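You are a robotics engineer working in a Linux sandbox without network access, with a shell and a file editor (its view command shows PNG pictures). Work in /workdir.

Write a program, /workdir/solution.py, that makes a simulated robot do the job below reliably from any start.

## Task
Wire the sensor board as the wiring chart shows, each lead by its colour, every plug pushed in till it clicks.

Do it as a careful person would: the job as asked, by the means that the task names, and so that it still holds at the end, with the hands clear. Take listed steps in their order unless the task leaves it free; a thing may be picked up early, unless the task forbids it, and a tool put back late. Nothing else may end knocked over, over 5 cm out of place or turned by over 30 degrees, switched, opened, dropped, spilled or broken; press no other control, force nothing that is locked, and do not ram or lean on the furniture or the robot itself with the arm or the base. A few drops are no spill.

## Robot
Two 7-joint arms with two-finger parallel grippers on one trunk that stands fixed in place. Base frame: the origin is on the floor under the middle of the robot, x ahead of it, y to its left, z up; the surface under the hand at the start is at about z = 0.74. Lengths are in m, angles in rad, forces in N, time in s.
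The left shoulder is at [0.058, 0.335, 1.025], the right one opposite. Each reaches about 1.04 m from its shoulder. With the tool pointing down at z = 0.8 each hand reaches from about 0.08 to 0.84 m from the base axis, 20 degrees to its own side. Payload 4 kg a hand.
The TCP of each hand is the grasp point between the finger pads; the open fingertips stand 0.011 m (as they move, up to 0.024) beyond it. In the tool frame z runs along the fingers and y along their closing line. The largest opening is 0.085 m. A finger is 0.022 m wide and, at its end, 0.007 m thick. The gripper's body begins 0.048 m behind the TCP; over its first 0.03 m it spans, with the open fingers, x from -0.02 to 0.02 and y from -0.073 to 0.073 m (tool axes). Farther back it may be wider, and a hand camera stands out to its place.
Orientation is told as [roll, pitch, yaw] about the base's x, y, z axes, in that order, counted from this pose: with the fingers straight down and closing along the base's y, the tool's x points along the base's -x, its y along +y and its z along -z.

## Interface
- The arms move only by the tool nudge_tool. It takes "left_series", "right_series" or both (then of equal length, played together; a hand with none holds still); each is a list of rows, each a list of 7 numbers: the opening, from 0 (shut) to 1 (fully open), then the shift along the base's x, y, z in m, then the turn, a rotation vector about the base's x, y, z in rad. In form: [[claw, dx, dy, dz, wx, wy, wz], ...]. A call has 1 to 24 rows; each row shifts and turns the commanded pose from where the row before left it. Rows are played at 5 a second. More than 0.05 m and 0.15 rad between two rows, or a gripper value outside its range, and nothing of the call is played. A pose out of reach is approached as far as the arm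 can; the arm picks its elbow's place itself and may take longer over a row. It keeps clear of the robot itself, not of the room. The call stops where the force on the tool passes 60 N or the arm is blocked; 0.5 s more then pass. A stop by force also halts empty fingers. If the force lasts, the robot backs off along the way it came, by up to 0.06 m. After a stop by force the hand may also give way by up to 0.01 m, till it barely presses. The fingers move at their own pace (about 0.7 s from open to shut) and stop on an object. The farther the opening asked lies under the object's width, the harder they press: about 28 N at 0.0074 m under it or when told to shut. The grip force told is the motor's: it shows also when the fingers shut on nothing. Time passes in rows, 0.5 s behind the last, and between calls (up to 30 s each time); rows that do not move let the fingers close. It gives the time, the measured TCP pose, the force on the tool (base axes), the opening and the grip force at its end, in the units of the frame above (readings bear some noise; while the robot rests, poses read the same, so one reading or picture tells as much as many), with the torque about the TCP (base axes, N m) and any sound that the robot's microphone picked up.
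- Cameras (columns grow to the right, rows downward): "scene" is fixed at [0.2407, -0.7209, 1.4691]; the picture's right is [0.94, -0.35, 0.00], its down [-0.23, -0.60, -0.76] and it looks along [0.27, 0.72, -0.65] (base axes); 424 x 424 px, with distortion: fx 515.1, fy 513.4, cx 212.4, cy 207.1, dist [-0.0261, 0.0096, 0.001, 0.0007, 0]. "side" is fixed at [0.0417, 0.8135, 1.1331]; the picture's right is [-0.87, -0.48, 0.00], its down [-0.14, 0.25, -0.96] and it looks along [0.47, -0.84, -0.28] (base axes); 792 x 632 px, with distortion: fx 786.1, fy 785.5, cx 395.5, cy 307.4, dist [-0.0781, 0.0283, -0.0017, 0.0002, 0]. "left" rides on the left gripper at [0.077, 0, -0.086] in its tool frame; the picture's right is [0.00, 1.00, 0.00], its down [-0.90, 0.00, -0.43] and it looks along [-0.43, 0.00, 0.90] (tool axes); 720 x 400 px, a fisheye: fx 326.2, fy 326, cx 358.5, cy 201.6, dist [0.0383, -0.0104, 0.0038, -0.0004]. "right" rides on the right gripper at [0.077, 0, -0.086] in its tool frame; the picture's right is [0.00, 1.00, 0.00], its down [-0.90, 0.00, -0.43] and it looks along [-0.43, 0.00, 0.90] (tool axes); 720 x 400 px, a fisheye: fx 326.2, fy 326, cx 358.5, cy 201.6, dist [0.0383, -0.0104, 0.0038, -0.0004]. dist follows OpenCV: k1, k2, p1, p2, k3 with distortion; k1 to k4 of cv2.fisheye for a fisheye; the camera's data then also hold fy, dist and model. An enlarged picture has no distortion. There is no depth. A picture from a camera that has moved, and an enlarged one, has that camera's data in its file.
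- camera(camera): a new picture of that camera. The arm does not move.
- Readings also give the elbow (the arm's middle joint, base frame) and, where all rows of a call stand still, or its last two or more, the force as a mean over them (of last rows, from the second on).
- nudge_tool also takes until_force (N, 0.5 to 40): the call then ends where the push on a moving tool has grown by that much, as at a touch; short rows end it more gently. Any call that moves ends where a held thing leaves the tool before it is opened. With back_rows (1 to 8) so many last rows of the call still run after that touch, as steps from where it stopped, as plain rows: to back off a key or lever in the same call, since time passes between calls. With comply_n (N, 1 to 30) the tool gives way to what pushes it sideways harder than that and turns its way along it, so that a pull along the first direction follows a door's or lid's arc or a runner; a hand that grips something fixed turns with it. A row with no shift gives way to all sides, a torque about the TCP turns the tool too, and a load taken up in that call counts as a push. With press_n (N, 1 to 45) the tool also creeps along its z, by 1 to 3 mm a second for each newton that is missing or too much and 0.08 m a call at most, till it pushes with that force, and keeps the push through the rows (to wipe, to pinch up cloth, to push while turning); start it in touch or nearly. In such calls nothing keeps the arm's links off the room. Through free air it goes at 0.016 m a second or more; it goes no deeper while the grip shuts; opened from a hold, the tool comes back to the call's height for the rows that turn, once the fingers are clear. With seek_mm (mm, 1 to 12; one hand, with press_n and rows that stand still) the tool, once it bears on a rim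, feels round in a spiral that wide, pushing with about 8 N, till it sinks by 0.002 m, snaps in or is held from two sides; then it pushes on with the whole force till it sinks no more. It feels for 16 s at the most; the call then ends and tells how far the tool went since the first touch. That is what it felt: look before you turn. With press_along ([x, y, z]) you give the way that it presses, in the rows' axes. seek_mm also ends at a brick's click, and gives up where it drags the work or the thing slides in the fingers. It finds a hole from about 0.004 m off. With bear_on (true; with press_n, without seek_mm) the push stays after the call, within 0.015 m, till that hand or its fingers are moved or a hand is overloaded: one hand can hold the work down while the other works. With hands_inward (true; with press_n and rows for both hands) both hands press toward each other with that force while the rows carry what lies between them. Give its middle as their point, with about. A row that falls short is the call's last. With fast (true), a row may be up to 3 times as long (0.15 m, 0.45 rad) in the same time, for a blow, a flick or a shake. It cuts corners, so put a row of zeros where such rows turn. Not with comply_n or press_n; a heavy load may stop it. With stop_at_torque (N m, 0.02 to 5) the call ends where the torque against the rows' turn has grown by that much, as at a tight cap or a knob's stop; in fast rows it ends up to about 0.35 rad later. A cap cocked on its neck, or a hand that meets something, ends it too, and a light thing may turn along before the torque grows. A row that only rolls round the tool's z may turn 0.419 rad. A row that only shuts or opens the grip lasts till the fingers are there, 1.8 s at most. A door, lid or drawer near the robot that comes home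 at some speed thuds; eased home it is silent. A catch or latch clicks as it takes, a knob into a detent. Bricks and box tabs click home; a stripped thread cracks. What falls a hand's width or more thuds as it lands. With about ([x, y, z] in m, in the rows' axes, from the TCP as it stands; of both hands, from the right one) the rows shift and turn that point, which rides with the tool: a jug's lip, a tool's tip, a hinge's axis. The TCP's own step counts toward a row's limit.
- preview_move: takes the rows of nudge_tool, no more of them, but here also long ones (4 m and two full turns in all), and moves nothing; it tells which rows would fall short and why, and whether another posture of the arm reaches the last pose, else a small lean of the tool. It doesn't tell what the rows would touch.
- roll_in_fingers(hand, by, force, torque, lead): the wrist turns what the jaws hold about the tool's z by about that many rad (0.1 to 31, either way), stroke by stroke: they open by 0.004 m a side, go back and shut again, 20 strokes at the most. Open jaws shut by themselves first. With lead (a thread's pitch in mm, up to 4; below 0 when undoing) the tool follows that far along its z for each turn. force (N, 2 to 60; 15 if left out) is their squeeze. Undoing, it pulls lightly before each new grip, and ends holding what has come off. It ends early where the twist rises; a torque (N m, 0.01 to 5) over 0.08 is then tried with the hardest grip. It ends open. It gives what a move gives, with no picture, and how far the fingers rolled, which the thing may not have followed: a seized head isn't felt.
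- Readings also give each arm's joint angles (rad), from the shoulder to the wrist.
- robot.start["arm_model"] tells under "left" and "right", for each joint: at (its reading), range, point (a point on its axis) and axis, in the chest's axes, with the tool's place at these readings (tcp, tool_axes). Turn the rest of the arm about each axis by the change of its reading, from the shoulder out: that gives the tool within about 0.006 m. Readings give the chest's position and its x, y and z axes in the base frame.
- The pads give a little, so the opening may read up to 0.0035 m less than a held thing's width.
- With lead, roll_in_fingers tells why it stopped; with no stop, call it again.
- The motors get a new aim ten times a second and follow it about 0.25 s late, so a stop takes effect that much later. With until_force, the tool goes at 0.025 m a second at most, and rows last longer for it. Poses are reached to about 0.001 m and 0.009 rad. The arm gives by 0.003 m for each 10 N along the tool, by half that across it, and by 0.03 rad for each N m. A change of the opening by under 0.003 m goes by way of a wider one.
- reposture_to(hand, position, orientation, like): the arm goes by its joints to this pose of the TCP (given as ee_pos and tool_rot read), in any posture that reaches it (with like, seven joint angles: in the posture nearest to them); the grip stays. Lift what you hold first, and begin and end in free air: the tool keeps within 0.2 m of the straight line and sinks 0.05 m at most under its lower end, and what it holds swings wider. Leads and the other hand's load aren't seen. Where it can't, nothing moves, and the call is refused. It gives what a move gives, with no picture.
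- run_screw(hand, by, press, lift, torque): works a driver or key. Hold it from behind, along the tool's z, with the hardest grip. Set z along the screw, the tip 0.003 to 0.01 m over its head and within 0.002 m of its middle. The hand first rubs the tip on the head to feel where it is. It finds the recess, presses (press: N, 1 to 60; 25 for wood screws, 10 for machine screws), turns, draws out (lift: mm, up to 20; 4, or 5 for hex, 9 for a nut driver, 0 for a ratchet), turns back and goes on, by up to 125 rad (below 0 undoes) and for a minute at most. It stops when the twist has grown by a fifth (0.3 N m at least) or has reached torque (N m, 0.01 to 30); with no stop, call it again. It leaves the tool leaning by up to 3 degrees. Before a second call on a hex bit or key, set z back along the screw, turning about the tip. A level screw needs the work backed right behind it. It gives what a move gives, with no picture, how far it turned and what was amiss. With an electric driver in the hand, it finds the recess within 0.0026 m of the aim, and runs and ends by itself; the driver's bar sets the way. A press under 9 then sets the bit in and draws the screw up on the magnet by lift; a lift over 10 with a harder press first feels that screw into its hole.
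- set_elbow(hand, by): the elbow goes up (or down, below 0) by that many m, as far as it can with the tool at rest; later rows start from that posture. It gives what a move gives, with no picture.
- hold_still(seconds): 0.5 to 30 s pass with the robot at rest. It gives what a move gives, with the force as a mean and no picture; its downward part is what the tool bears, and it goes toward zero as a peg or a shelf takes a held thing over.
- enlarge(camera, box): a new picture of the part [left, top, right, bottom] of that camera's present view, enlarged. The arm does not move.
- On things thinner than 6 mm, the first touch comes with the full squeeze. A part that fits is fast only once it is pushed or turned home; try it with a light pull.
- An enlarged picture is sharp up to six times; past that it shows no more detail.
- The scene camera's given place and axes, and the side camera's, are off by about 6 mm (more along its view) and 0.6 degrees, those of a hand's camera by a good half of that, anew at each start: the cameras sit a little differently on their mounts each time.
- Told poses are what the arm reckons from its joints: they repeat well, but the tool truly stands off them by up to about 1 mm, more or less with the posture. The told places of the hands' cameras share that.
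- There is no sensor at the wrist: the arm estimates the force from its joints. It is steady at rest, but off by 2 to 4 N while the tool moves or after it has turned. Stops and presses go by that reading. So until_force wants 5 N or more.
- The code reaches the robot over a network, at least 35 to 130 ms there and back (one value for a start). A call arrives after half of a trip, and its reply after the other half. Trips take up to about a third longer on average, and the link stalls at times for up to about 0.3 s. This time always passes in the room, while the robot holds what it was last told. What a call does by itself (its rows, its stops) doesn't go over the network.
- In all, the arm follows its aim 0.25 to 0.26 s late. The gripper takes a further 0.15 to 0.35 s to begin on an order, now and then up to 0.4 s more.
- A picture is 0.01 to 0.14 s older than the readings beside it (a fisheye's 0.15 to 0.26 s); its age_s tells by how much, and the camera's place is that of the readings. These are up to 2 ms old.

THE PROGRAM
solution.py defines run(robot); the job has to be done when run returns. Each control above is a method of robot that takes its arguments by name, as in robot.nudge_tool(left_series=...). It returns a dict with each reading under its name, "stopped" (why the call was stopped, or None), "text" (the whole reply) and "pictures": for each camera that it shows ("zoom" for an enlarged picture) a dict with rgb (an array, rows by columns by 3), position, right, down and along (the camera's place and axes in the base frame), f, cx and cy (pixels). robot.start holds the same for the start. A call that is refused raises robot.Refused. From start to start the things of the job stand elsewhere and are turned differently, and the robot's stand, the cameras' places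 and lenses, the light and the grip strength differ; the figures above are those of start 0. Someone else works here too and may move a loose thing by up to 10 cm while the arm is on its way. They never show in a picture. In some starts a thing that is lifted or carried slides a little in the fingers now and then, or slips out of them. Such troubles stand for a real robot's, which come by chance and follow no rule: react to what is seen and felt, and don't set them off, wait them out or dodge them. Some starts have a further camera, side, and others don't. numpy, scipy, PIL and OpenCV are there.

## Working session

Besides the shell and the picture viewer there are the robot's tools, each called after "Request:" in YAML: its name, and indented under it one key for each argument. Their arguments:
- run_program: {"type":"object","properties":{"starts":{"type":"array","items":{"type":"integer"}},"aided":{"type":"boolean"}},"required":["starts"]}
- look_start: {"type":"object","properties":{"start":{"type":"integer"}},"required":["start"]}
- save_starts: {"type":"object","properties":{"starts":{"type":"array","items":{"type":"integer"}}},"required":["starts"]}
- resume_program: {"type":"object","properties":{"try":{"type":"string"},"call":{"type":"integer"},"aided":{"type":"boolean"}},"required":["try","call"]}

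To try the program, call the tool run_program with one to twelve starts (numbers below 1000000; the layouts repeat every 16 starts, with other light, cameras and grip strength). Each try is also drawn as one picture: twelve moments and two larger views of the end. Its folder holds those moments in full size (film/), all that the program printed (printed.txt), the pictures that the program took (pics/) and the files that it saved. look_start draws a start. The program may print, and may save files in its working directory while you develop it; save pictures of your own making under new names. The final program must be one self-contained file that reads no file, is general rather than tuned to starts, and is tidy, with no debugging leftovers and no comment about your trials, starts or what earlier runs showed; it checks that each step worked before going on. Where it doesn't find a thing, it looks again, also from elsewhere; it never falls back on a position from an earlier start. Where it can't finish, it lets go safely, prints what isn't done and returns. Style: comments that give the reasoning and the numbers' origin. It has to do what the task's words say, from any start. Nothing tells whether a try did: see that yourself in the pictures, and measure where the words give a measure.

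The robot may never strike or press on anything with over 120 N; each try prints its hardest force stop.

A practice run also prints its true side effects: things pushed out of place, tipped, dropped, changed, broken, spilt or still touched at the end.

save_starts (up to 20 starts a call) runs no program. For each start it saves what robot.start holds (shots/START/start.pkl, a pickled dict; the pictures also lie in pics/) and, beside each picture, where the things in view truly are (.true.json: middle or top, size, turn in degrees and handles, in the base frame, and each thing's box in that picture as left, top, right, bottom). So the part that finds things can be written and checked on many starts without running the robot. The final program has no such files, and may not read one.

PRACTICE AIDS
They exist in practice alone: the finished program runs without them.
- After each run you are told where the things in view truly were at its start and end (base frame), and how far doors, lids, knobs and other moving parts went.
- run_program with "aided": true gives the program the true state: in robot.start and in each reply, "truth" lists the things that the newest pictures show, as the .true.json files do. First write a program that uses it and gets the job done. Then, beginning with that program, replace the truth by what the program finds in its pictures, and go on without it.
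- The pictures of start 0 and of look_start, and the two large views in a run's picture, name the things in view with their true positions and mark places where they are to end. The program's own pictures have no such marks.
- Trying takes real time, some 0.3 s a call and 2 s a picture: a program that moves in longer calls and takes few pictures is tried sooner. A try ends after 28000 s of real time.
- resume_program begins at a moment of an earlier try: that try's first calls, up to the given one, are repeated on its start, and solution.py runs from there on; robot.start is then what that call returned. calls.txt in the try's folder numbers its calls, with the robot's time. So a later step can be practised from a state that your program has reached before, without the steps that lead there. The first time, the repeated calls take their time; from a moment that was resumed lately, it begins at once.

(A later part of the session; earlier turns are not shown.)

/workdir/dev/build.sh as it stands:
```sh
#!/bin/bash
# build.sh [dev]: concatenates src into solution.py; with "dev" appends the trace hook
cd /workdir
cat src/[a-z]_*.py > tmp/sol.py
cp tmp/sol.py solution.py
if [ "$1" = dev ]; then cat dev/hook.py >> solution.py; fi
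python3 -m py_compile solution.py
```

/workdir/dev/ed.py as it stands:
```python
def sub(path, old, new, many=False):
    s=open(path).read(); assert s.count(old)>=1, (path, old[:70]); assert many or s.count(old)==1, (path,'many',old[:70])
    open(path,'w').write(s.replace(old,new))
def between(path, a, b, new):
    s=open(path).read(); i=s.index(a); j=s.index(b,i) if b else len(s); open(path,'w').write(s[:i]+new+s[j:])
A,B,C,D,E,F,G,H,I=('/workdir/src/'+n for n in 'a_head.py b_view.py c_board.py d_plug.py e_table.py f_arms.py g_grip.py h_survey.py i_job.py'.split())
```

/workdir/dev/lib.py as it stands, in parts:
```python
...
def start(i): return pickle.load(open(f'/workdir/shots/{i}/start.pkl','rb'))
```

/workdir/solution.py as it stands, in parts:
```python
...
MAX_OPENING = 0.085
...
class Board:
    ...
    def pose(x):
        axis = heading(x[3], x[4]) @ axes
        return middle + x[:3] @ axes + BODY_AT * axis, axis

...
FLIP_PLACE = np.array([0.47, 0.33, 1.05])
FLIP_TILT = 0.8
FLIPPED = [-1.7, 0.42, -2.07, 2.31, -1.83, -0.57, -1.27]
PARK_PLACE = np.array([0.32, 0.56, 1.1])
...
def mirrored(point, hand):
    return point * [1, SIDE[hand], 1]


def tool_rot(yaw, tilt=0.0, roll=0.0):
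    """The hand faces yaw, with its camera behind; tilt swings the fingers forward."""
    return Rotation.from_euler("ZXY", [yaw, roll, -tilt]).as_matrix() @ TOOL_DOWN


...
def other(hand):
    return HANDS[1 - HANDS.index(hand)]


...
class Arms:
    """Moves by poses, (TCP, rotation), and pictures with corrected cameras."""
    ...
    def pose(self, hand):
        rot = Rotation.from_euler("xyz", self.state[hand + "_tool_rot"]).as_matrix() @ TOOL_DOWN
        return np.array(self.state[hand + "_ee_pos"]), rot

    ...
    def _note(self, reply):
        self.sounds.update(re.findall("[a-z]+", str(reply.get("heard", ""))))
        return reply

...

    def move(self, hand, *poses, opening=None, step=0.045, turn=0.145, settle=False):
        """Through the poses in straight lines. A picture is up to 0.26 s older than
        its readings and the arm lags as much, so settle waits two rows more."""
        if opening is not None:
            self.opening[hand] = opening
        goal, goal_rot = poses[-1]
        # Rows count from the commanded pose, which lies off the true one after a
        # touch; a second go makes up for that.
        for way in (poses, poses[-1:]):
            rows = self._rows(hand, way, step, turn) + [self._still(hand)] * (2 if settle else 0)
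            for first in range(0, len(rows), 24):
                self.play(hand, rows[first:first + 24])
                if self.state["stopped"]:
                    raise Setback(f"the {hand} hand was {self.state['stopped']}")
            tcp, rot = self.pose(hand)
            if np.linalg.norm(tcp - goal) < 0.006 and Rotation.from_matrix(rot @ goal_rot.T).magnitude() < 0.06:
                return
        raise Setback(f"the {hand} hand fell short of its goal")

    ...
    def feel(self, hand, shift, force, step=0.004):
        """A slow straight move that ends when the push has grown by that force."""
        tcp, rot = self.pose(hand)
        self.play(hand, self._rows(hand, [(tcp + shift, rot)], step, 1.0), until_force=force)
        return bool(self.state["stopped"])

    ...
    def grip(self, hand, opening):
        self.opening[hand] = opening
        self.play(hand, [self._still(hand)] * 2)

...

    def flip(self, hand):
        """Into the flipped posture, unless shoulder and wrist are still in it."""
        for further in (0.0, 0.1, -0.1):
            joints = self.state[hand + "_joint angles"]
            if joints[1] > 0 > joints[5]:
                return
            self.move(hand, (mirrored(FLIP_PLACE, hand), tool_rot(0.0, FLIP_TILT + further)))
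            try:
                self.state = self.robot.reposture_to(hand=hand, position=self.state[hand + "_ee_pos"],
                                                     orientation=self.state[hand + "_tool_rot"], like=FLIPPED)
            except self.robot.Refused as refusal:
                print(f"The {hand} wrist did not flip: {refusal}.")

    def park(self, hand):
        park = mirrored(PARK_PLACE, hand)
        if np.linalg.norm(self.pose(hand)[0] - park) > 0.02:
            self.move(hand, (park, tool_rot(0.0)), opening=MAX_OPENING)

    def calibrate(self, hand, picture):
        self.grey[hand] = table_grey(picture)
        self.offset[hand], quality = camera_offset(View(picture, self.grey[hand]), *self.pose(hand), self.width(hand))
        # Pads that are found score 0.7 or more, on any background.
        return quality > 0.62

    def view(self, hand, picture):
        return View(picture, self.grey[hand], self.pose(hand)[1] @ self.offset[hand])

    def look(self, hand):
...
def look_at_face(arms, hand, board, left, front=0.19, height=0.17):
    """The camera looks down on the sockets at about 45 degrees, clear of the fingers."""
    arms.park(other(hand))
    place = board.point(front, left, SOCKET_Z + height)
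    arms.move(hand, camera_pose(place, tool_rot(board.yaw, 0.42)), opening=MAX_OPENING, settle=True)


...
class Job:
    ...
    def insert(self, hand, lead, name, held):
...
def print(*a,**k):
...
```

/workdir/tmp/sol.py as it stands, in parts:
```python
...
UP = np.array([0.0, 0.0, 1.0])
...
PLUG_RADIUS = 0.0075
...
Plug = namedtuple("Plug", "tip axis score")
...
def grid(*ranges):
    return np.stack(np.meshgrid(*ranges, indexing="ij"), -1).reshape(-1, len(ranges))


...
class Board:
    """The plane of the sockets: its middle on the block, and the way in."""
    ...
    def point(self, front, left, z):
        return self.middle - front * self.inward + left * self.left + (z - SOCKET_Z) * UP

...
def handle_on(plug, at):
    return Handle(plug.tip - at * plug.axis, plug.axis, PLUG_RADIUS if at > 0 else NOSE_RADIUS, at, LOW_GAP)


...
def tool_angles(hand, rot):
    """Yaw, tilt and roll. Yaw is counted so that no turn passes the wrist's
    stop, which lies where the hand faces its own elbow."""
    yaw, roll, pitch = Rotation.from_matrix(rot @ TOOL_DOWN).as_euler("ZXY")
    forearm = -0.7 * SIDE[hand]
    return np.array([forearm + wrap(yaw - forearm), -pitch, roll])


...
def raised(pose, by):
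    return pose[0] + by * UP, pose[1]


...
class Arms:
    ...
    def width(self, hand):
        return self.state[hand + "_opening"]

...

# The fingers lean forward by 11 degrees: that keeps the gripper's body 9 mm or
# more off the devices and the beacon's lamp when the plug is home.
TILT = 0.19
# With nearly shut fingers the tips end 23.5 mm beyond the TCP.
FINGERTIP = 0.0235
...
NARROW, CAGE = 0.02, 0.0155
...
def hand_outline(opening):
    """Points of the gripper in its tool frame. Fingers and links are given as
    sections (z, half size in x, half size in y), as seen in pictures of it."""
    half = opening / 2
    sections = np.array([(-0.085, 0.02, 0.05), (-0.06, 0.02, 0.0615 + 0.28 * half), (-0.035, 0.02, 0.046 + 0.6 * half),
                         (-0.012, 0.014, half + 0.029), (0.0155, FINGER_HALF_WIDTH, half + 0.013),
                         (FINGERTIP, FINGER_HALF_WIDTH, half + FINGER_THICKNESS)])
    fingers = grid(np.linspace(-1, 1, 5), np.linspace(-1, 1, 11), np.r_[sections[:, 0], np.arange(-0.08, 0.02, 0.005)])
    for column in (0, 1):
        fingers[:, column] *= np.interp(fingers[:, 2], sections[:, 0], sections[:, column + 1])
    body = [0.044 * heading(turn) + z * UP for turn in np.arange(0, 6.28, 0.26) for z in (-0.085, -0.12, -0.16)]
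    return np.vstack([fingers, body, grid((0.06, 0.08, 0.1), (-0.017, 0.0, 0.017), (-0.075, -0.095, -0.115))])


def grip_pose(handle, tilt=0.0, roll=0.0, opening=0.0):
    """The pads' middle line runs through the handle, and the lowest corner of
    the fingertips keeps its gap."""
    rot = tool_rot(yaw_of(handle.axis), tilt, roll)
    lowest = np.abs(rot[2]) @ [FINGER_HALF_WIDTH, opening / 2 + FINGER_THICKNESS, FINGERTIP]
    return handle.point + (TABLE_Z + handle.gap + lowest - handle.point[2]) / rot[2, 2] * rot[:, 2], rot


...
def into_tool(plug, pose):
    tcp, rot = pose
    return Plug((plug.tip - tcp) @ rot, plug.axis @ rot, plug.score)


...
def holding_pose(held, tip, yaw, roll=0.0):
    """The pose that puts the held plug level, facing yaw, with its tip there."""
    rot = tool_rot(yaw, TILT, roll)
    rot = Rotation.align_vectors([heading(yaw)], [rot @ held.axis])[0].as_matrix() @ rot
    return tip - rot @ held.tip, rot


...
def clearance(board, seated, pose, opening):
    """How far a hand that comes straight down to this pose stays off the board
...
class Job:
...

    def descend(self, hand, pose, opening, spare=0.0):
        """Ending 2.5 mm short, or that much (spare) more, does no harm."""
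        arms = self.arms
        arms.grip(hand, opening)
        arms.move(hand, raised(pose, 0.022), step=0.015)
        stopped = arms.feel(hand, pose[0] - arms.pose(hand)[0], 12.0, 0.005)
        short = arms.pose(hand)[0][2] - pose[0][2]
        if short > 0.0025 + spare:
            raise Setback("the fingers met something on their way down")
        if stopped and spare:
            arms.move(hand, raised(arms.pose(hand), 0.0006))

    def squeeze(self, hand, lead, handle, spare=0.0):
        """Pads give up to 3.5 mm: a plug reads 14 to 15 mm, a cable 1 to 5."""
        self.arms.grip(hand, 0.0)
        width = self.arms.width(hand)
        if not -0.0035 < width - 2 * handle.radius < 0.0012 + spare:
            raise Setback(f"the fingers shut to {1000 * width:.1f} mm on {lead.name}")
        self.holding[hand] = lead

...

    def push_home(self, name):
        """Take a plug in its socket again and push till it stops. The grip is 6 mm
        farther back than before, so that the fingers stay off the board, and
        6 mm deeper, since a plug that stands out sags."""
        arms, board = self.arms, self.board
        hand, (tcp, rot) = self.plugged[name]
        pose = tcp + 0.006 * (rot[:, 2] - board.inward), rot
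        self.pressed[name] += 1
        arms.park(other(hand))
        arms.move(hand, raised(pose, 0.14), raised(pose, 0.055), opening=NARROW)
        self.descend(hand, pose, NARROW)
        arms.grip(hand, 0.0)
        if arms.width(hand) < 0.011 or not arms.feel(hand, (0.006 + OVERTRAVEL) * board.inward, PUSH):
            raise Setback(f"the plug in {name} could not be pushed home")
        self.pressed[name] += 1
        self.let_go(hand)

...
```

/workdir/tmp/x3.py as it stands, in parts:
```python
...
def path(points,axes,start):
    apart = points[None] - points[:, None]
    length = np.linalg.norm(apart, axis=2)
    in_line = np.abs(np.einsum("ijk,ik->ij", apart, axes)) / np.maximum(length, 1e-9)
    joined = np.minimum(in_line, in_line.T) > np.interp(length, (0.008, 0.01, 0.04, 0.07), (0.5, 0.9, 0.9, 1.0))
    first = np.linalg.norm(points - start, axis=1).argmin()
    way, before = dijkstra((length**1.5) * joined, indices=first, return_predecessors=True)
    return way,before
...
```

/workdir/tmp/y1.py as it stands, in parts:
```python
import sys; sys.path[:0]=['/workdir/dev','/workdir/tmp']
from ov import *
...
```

View /workdir/tmp/m.png

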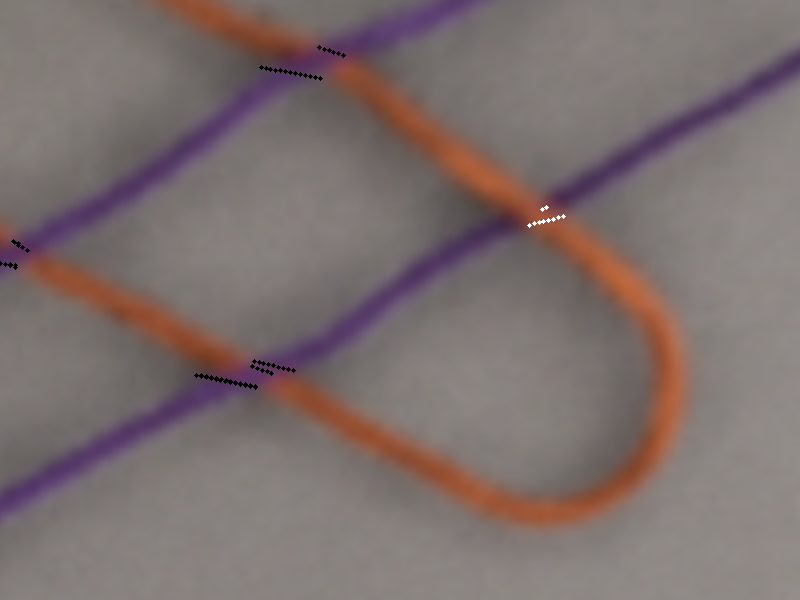

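```bash
cd /workdir && cat > tmp/e10.py <<'E'
import sys; sys.path.insert(0,'/workdir/dev')
from ed import *
between(F,'    def flip(self, hand):','    def calibrate(','''    def flip(self, hand):
        """Into the flipped posture, unless shoulder and wrist are still in it. The
        arm leaves it when a high, near pose takes its elbow over the shoulder."""
        for further in (0.0, 0.1, -0.1):
            joints = self.state[hand + "_joint angles"]
            if joints[1] > 0 > joints[5]:
                return
            place, tilt = mirrored(FLIP_PLACE, hand), FLIP_TILT + further
            # Joints at their ends may keep the hand a few cm off that place.
            self.move(hand, (place, tool_rot(0.0, tilt)), within=0.1)
            try:
                self.state = self._note(self.robot.reposture_to(hand=hand, position=place.tolist(), orientation=[0.0, -tilt, 0.0], like=FLIPPED))
            except self.robot.Refused as refusal:
                print(f"The {hand} wrist did not flip: {refusal}.")

    def park(self, hand):
        park = mirrored(PARK_PLACE, hand)
        if np.linalg.norm(self.pose(hand)[0] - park) > 0.02:
            self.flip(hand)
            self.move(hand, (park, tool_rot(0.0)), opening=MAX_OPENING)

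    def call_up(self, hand):
        """This hand is to work next, so the other gets out of its way."""
        self.park(other(hand))
        self.flip(hand)

''')
sub(F,'''turn=0.145, settle=False):
        """Through the poses in straight lines. A picture''','''turn=0.145, settle=False, within=0.006):
        """Through the poses in straight lines. A picture''')
sub(F,'''< 0.006 and Rotation.from_matrix(rot @ goal_rot.T).magnitude() < 0.06:''','''< within and Rotation.from_matrix(rot @ goal_rot.T).magnitude() < 10 * within:''')
sub(H,'arms.park(other(hand))','arms.call_up(hand)',True)
sub(I,'arms.park(other(hand))','arms.call_up(hand)',True)
E
python3 tmp/e10.py && dev/build.sh && cat >> solution.py <<'E'

def run(robot):
    def shot(tag):
        r=robot.camera(camera='scene')
        from PIL import Image
        p=r['pictures']['scene']
        pt=np.array([0.69,-0.43,0.86])-p['position']
        u=p['cx']+p['f']*(pt@p['right'])/(pt@p['along']); v=p['cy']+p['f']*(pt@p['down'])/(pt@p['along'])
        l=int(np.clip(u-70,0,424-140)); t=int(np.clip(v-70,0,424-140))
        Image.fromarray(robot.enlarge(camera='scene',box=[l,t,l+140,t+140])['pictures']['zoom']['rgb']).save(tag+'.png')
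        if 'side' in robot.start['pictures'] or True:
            try:
                p=robot.camera(camera='side')['pictures']['side']
                pt=np.array([0.69,-0.43,0.86])-p['position']
                u=p['cx']+p['f']*(pt@p['right'])/(pt@p['along']); v=p['cy']+p['f']*(pt@p['down'])/(pt@p['along'])
                l=int(np.clip(u-70,0,792-140)); t=int(np.clip(v-70,0,632-140))
                Image.fromarray(robot.enlarge(camera='side',box=[l,t,l+140,t+140])['pictures']['zoom']['rgb']).save(tag+'s.png')
            except Exception as e: print(e)
    arms=Arms(robot); h='right'; arms.opening[h]=0.0
    tcp,rot=arms.pose(h)
    arms.grip(h,0.02); shot('a')
    for back,tilt in ((0.0,0.16),(0.006,0.16),(0.012,0.16),(0.006,0.22)):
        R=tool_rot(0.0,tilt); p0=tcp+0.017*rot[:,2]-0.017*R[:,2]-[back,0,0]
        arms.move(h,(p0+[0,0,0.004],R),step=0.01)
        s=arms.feel(h,np.array([0,0,-0.018]),10,0.003)
        print(back,tilt,s,arms.state[h+'_ee_pos'],arms.state[h+'_ft_force'],arms.state[h+'_ft_torque'])
        if back==0.006 and tilt==0.16: shot('b')
        arms.move(h,(p0+[0,0,0.004],R),step=0.01)
E
sed -n 1,3p runs/022_start120/calls.txt; grep -n "" runs/022_start120/calls.txt | sed -n 52,58p | cut -c1-200
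```

```text
1 2.9 s nudge_tool
2 16.0 s reposture_to
3 18.4 s nudge_tool
52:52 137.6 s enlarge
53:53 139.7 s nudge_tool
54:54 142.0 s nudge_tool
55:55 143.4 s nudge_tool
56:56 144.4 s nudge_tool
57:57 145.8 s nudge_tool
58:58 148.4 s nudge_tool
```

Request:
resume_program:
  try: "022_start120"
  call: 54

```text
start 120: the program ran to its end; ended at 160 s after 21 calls; force stops 0; side effects: none; picture: runs/023_start120/film.png
truly, at the start (base frame, m): yellow lead middle [0.588, 0.217, 0.745]; yellow plug middle [0.518, 0.063, 0.747], turned -21.0 degrees; yellow plug middle [0.564, 0.048, 0.747], turned -12.0 degrees; purple lead middle [0.387, -0.323, 0.742]; purple plug middle [0.43, -0.157, 0.747], turned -22.0 degrees; purple plug middle [0.469, -0.173, 0.747], turned -22.0 degrees; blue lead middle [0.57, 0.224, 0.745]; blue plug middle [0.641, 0.073, 0.747], turned -161.0 degrees; blue plug middle [0.673, 0.089, 0.747], turned -146.0 degrees; green lead middle [0.526, 0.266, 0.747]; green plug middle [0.401, 0.154, 0.748], turned 128.0 degrees; green plug middle [0.439, 0.125, 0.747], turned 154.0 degrees; orange lead middle [0.667, -0.313, 0.743]; orange plug middle [0.622, -0.163, 0.747], turned -148.0 degrees; orange plug middle [0.657, -0.14, 0.747], turned -149.0 degrees
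truly, at the end (base frame, m): yellow lead middle [0.588, 0.217, 0.745]; yellow plug middle [0.518, 0.063, 0.747], turned -21.0 degrees; yellow plug middle [0.564, 0.048, 0.747], turned -12.0 degrees; purple lead middle [0.373, -0.339, 0.736]; purple plug middle [0.427, -0.159, 0.748], turned -21.0 degrees; purple plug middle [0.471, -0.227, 0.748], turned -18.0 degrees; blue lead middle [0.57, 0.224, 0.745]; blue plug middle [0.641, 0.073, 0.747], turned -161.0 degrees; blue plug middle [0.673, 0.089, 0.747], turned -146.0 degrees; green lead middle [0.526, 0.266, 0.747]; green plug middle [0.401, 0.154, 0.748], turned 128.0 degrees; green plug middle [0.439, 0.125, 0.747], turned 154.0 degrees; orange lead middle [0.559, -0.225, 0.776]; orange plug middle [0.693, -0.067, 0.789], turned -5.0 degrees; orange plug middle [0.693, -0.43, 0.789], turned 93.0 degrees; mug middle [0.97, -0.55, 0.787], turned -50.0 degrees
0.0 0.16 True [0.6866, -0.4298, 0.8062] [-1.0, -0.9, 2.0] [0.1, -0.09, -0.02]
0.006 0.16 True [0.6812, -0.4297, 0.805] [-4.4, 0.1, 2.5] [-0.06, -0.56, -0.04]
0.012 0.16 False [0.6741, -0.4305, 0.7943] [-1.1, 0.6, 0.3] [-0.09, -0.06, 0.26]
0.006 0.22 False [0.6783, -0.4296, 0.7932] [2.1, -1.0, 0.9] [0.13, 0.36, 0.17]
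```

```bash
cd /workdir && ls runs/023_start120/*.png && python3 -c "
import cv2,glob,numpy as np
ims=[cv2.resize(cv2.imread(f),(600,600)) for f in sorted(glob.glob('runs/023_start120/[ab]*.png'))]
cv2.imwrite('tmp/m.png',np.hstack(ims))"
```

```text
runs/023_start120/a.png
runs/023_start120/as.png
runs/023_start120/b.png
runs/023_start120/bs.png
runs/023_start120/film.png
```

View /workdir/tmp/m.png

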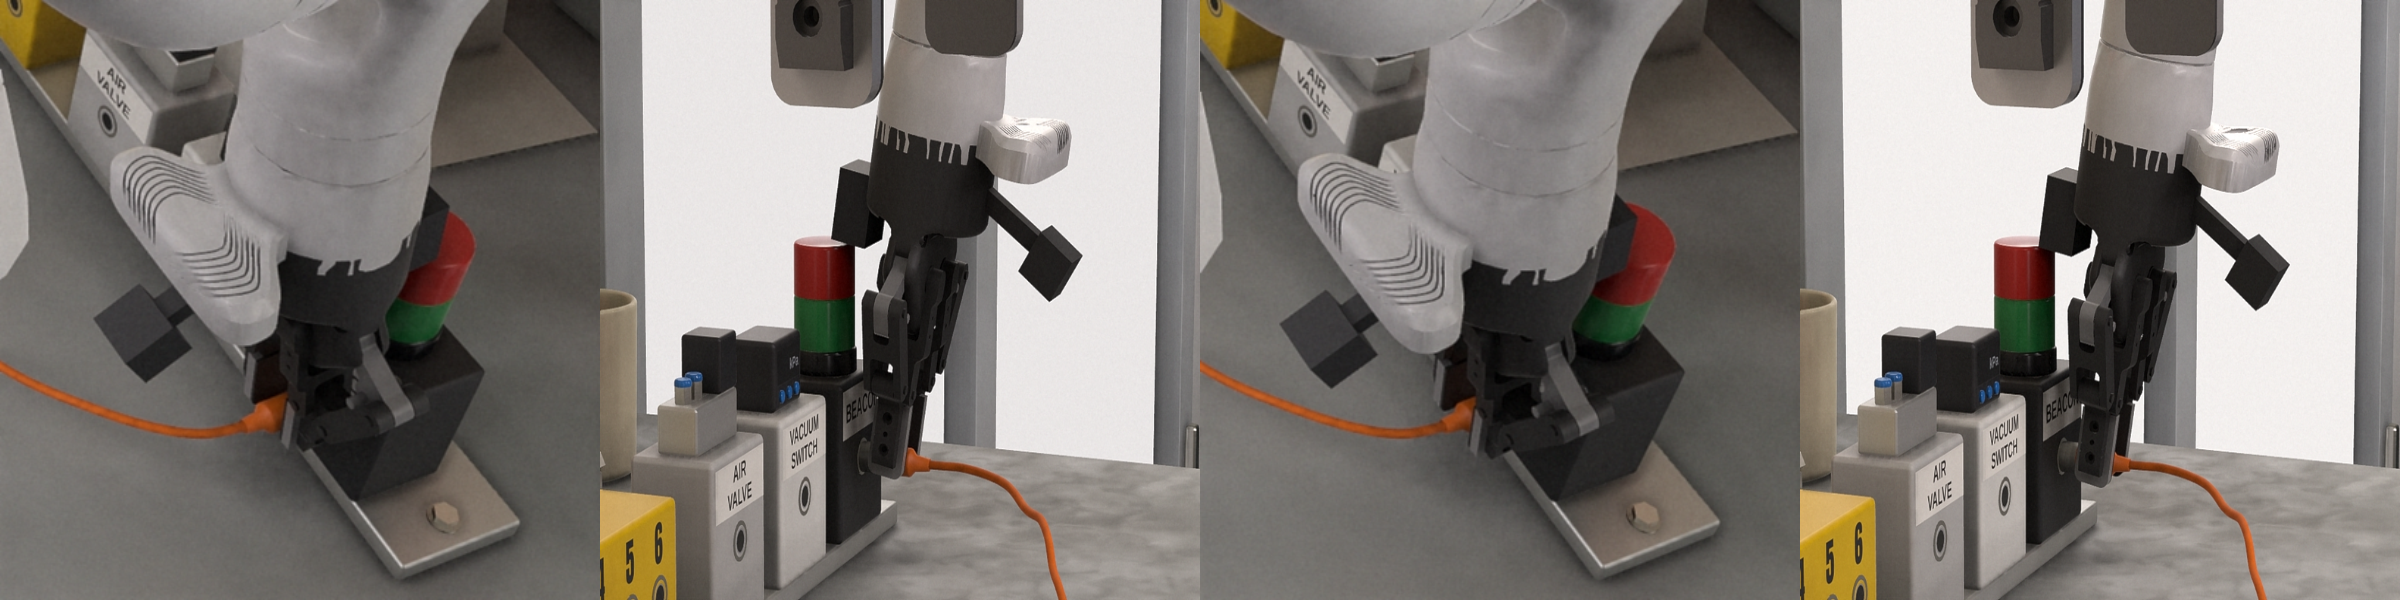

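```bash
cd /workdir && cat > tmp/y2.py <<'E'
import re,glob,sys,numpy as np,collections
rows=collections.defaultdict(list)
for f in sorted(sum([glob.glob(f'runs/{p}_*/trace.txt') for p in sys.argv[1:]],[])):
    cur=None; L=open(f).read().split('\n')
    for i,l in enumerate(L):
        if l.startswith('##'):
            m=re.match(r'## plug_in .*\), (port \d|the device for port \d)',l)
            if m: cur=m.group(1)
            elif not l.startswith('## squeeze'): cur=None
        if cur and 'fit_held_plug' in l:
            seg=[x for x in L[i+1:i+6] if re.match(r'\d+ nudge',x)][:2]
            if any(x.startswith('PRINT Setback') for x in L[i+1:i+3]) or len(seg)<2: continue
            m=re.match(r'(\d+) nudge . t\d+ (\[.*?\]) (\[.*?\])',seg[1]); p=eval(m.group(2)); r=eval(m.group(3))
            rows[cur].append((-r[1],p[2],'snap' in seg[1] or 'click' in seg[1],f.split('/')[1][-8:],m.group(1)))
for k,v in sorted(rows.items()):
    t=np.array([x[0] for x in v]); print(k,len(v),'ok',sum(x[2] for x in v),'tilt',np.percentile(t,[0,10,50,90,100]).round(2),'miss',[(x[0],x[1]) for x in v if not x[2]])
print(sorted((x[0],x[1],x[2]) for x in rows['the device for port 4'])[:14])
E
python3 tmp/y2.py 018 019 020 021 022
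```

```text
port 1 50 ok 45 tilt [0.09 0.15 0.19 0.25 0.32] miss [(0.09, 0.8074), (0.18, 0.8085), (0.2, 0.804), (0.22, 0.8064), (0.23, 0.8026)]
port 3 48 ok 45 tilt [0.12 0.14 0.18 0.25 0.87] miss [(0.14, 0.804), (0.12, 0.8078), (0.87, 0.8079)]
port 4 48 ok 43 tilt [0.1  0.14 0.18 0.22 0.26] miss [(0.18, 0.8077), (0.16, 0.8076), (0.17, 0.8094), (0.18, 0.8068), (0.21, 0.8059)]
port 5 45 ok 41 tilt [0.11 0.15 0.19 0.26 0.31] miss [(0.19, 0.8089), (0.2, 0.8186), (0.19, 0.8234), (0.15, 0.8219)]
port 6 51 ok 43 tilt [0.09 0.15 0.2  0.26 0.31] miss [(0.14, 0.8056), (0.18, 0.8079), (0.15, 0.809), (0.26, 0.8092), (0.09, 0.8056), (0.27, 0.8086), (0.22, 0.8077), (0.24, 0.8074)]
the device for port 1 43 ok 43 tilt [0.13 0.15 0.17 0.22 0.26] miss []
the device for port 3 50 ok 45 tilt [0.13 0.16 0.19 0.24 0.31] miss [(0.21, 0.8177), (0.14, 0.8071), (0.21, 0.8064), (0.26, 0.807), (0.27, 0.8066)]
the device for port 4 43 ok 43 tilt [0.13 0.16 0.18 0.23 0.26] miss []
the device for port 5 46 ok 41 tilt [0.14 0.16 0.18 0.23 0.27] miss [(0.14, 0.804), (0.15, 0.8059), (0.16, 0.8072), (0.2, 0.8057), (0.21, 0.8079)]
the device for port 6 44 ok 43 tilt [0.13 0.15 0.2  0.24 0.26] miss [(0.13, 0.8066)]
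[(0.13, 0.809, True), (0.15, 0.8086, True), (0.16, 0.8082, True), (0.16, 0.8093, True), (0.16, 0.8094, True), (0.17, 0.8078, True), (0.17, 0.8079, True), (0.17, 0.8082, True), (0.17, 0.8084, True), (0.17, 0.8085, True), (0.17, 0.809, True), (0.17, 0.8091, True), (0.17, 0.8097, True), (0.17, 0.8101, True)]
```

```bash
cd /workdir && cat > tmp/e11.py <<'E'
import sys; sys.path.insert(0,'/workdir/dev')
from ed import *
sub(G,'''# The fingers lean forward by 11 degrees: that keeps the gripper's body 9 mm or
# more off the devices and the beacon's lamp when the plug is home.
TILT = 0.19''','''# The fingers lean forward by 13 degrees: that keeps the box on the gripper's
# front off the beacon's lamp when the plug is home.
TILT = 0.23''')
sub(G,'''    return np.vstack([fingers, body, grid((0.06, 0.08, 0.1), (-0.017, 0.0, 0.017), (-0.075, -0.095, -0.115))])''',
'''    camera = grid((0.06, 0.08, 0.1), (-0.017, 0.0, 0.017), (-0.075, -0.095, -0.115))
    box = grid([-0.06], (-0.02, 0.0, 0.02), (-0.1, -0.125, -0.15))
    return np.vstack([fingers, body, camera, box])''')
sub(I,'''    def descend(self, hand, pose, opening, spare=0.0):
        """Ending 2.5 mm short, or that much (spare) more, does no harm."""
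        arms = self.arms
        arms.grip(hand, opening)
        arms.move(hand, raised(pose, 0.022), step=0.015)
        stopped = arms.feel(hand, pose[0] - arms.pose(hand)[0], 12.0, 0.005)
        short = arms.pose(hand)[0][2] - pose[0][2]
''','''    def descend(self, hand, pose, opening, spare=0.0, up=UP):
        """Ending 2.5 mm short, or that much (spare) more, does no harm."""
        arms = self.arms
        arms.grip(hand, opening)
        arms.move(hand, (pose[0] + 0.022 * up, pose[1]), step=0.015)
        stopped = arms.feel(hand, pose[0] - arms.pose(hand)[0], 12.0, 0.005)
        short = (arms.pose(hand)[0] - pose[0]) @ up
''')
between(I,'    def push_home(self, name):','        arms.grip(hand, 0.0)\n        if arms.width(hand) < 0.011 or not','''    def push_home(self, name):
        """Take a plug in its socket again and push till it stops. The grip is 6 mm
        farther back than before, so that the fingers stay off the board, and 5 mm
        deeper, since a plug that stands out sags; for that the hand leans more."""
        arms, board = self.arms, self.board
        hand, (tcp, rot) = self.plugged[name]
        yaw, _, roll = tool_angles(hand, rot)
        pads, rot = tcp + (FINGERTIP - PLUG_RADIUS) * rot[:, 2], tool_rot(yaw, TILT + 0.03, roll)
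        pose = pads - (FINGERTIP - PLUG_RADIUS - 0.005) * rot[:, 2] - 0.006 * board.inward, rot
        back = pose[0] - 0.045 * rot[:, 2], rot
        self.pressed[name] += 1
        arms.call_up(hand)
        arms.move(hand, raised(back, 0.09), back, opening=NARROW)
        self.descend(hand, pose, NARROW, up=-rot[:, 2])
''')
E
python3 tmp/e11.py && dev/build.sh dev && python3 - <<'E'
import sys; sys.path[:0]=['/workdir/tmp']
import sol as S, numpy as np
b=S.Board(np.array([0.6,0,0.79]),0.0)
for dp in (-0.08,-0.05,0,0.05):
  for gap in (0.0012,-0.002):
   for at in S.GRIPS_AT:
    p=S.Plug(np.array([0.4,0,S.LYING_Z]),np.array([1.,0,0]),1); h=S.handle_on(p,at)._replace(gap=gap)
    held=S.into_tool(p,S.grip_pose(h,S.TILT+dp))
    pose=S.holding_pose(held,b.point(-0.011,-0.38,0.79),0.0)
    print(dp,gap,at,pose[0].round(4),round(S.clearance(b,[],pose,S.CAGE),4))
E
```

```text
-0.08 0.0012 0.034 [ 0.5742 -0.38    0.8086] 0.007
-0.08 0.0012 0.031 [ 0.5772 -0.38    0.8086] 0.004
-0.08 0.0012 0.038 [ 0.5702 -0.38    0.8086] 0.011
-0.08 -0.002 0.034 [ 0.5747 -0.38    0.8054] -0.0071
-0.08 -0.002 0.031 [ 0.5777 -0.38    0.8054] -0.0101
-0.08 -0.002 0.038 [ 0.5707 -0.38    0.8054] -0.0031
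-0.05 0.0012 0.034 [ 0.5736 -0.38    0.8088] 0.0104
-0.05 0.0012 0.031 [ 0.5766 -0.38    0.8088] 0.0074
-0.05 0.0012 0.038 [ 0.5696 -0.38    0.8088] 0.0144
-0.05 -0.002 0.034 [ 0.5742 -0.38    0.8056] -0.0033
-0.05 -0.002 0.031 [ 0.5772 -0.38    0.8056] -0.0063
-0.05 -0.002 0.038 [ 0.5702 -0.38    0.8056] 0.0007
0 0.0012 0.034 [ 0.5725 -0.38    0.8091] 0.0114
0 0.0012 0.031 [ 0.5755 -0.38    0.8091] 0.0084
0 0.0012 0.038 [ 0.5685 -0.38    0.8091] 0.0154
0 -0.002 0.034 [ 0.5733 -0.38    0.8059] 0.0107
0 -0.002 0.031 [ 0.5763 -0.38    0.8059] 0.0077
0 -0.002 0.038 [ 0.5693 -0.38    0.8059] 0.0147
0.05 0.0012 0.034 [ 0.5714 -0.38    0.8093] 0.0115
0.05 0.0012 0.031 [ 0.5744 -0.38    0.8093] 0.0085
0.05 0.0012 0.038 [ 0.5674 -0.38    0.8093] 0.0155
0.05 -0.002 0.034 [ 0.5724 -0.38    0.8061] 0.0106
0.05 -0.002 0.031 [ 0.5754 -0.38    0.8061] 0.0076
0.05 -0.002 0.038 [ 0.5684 -0.38    0.8061] 0.0146
```

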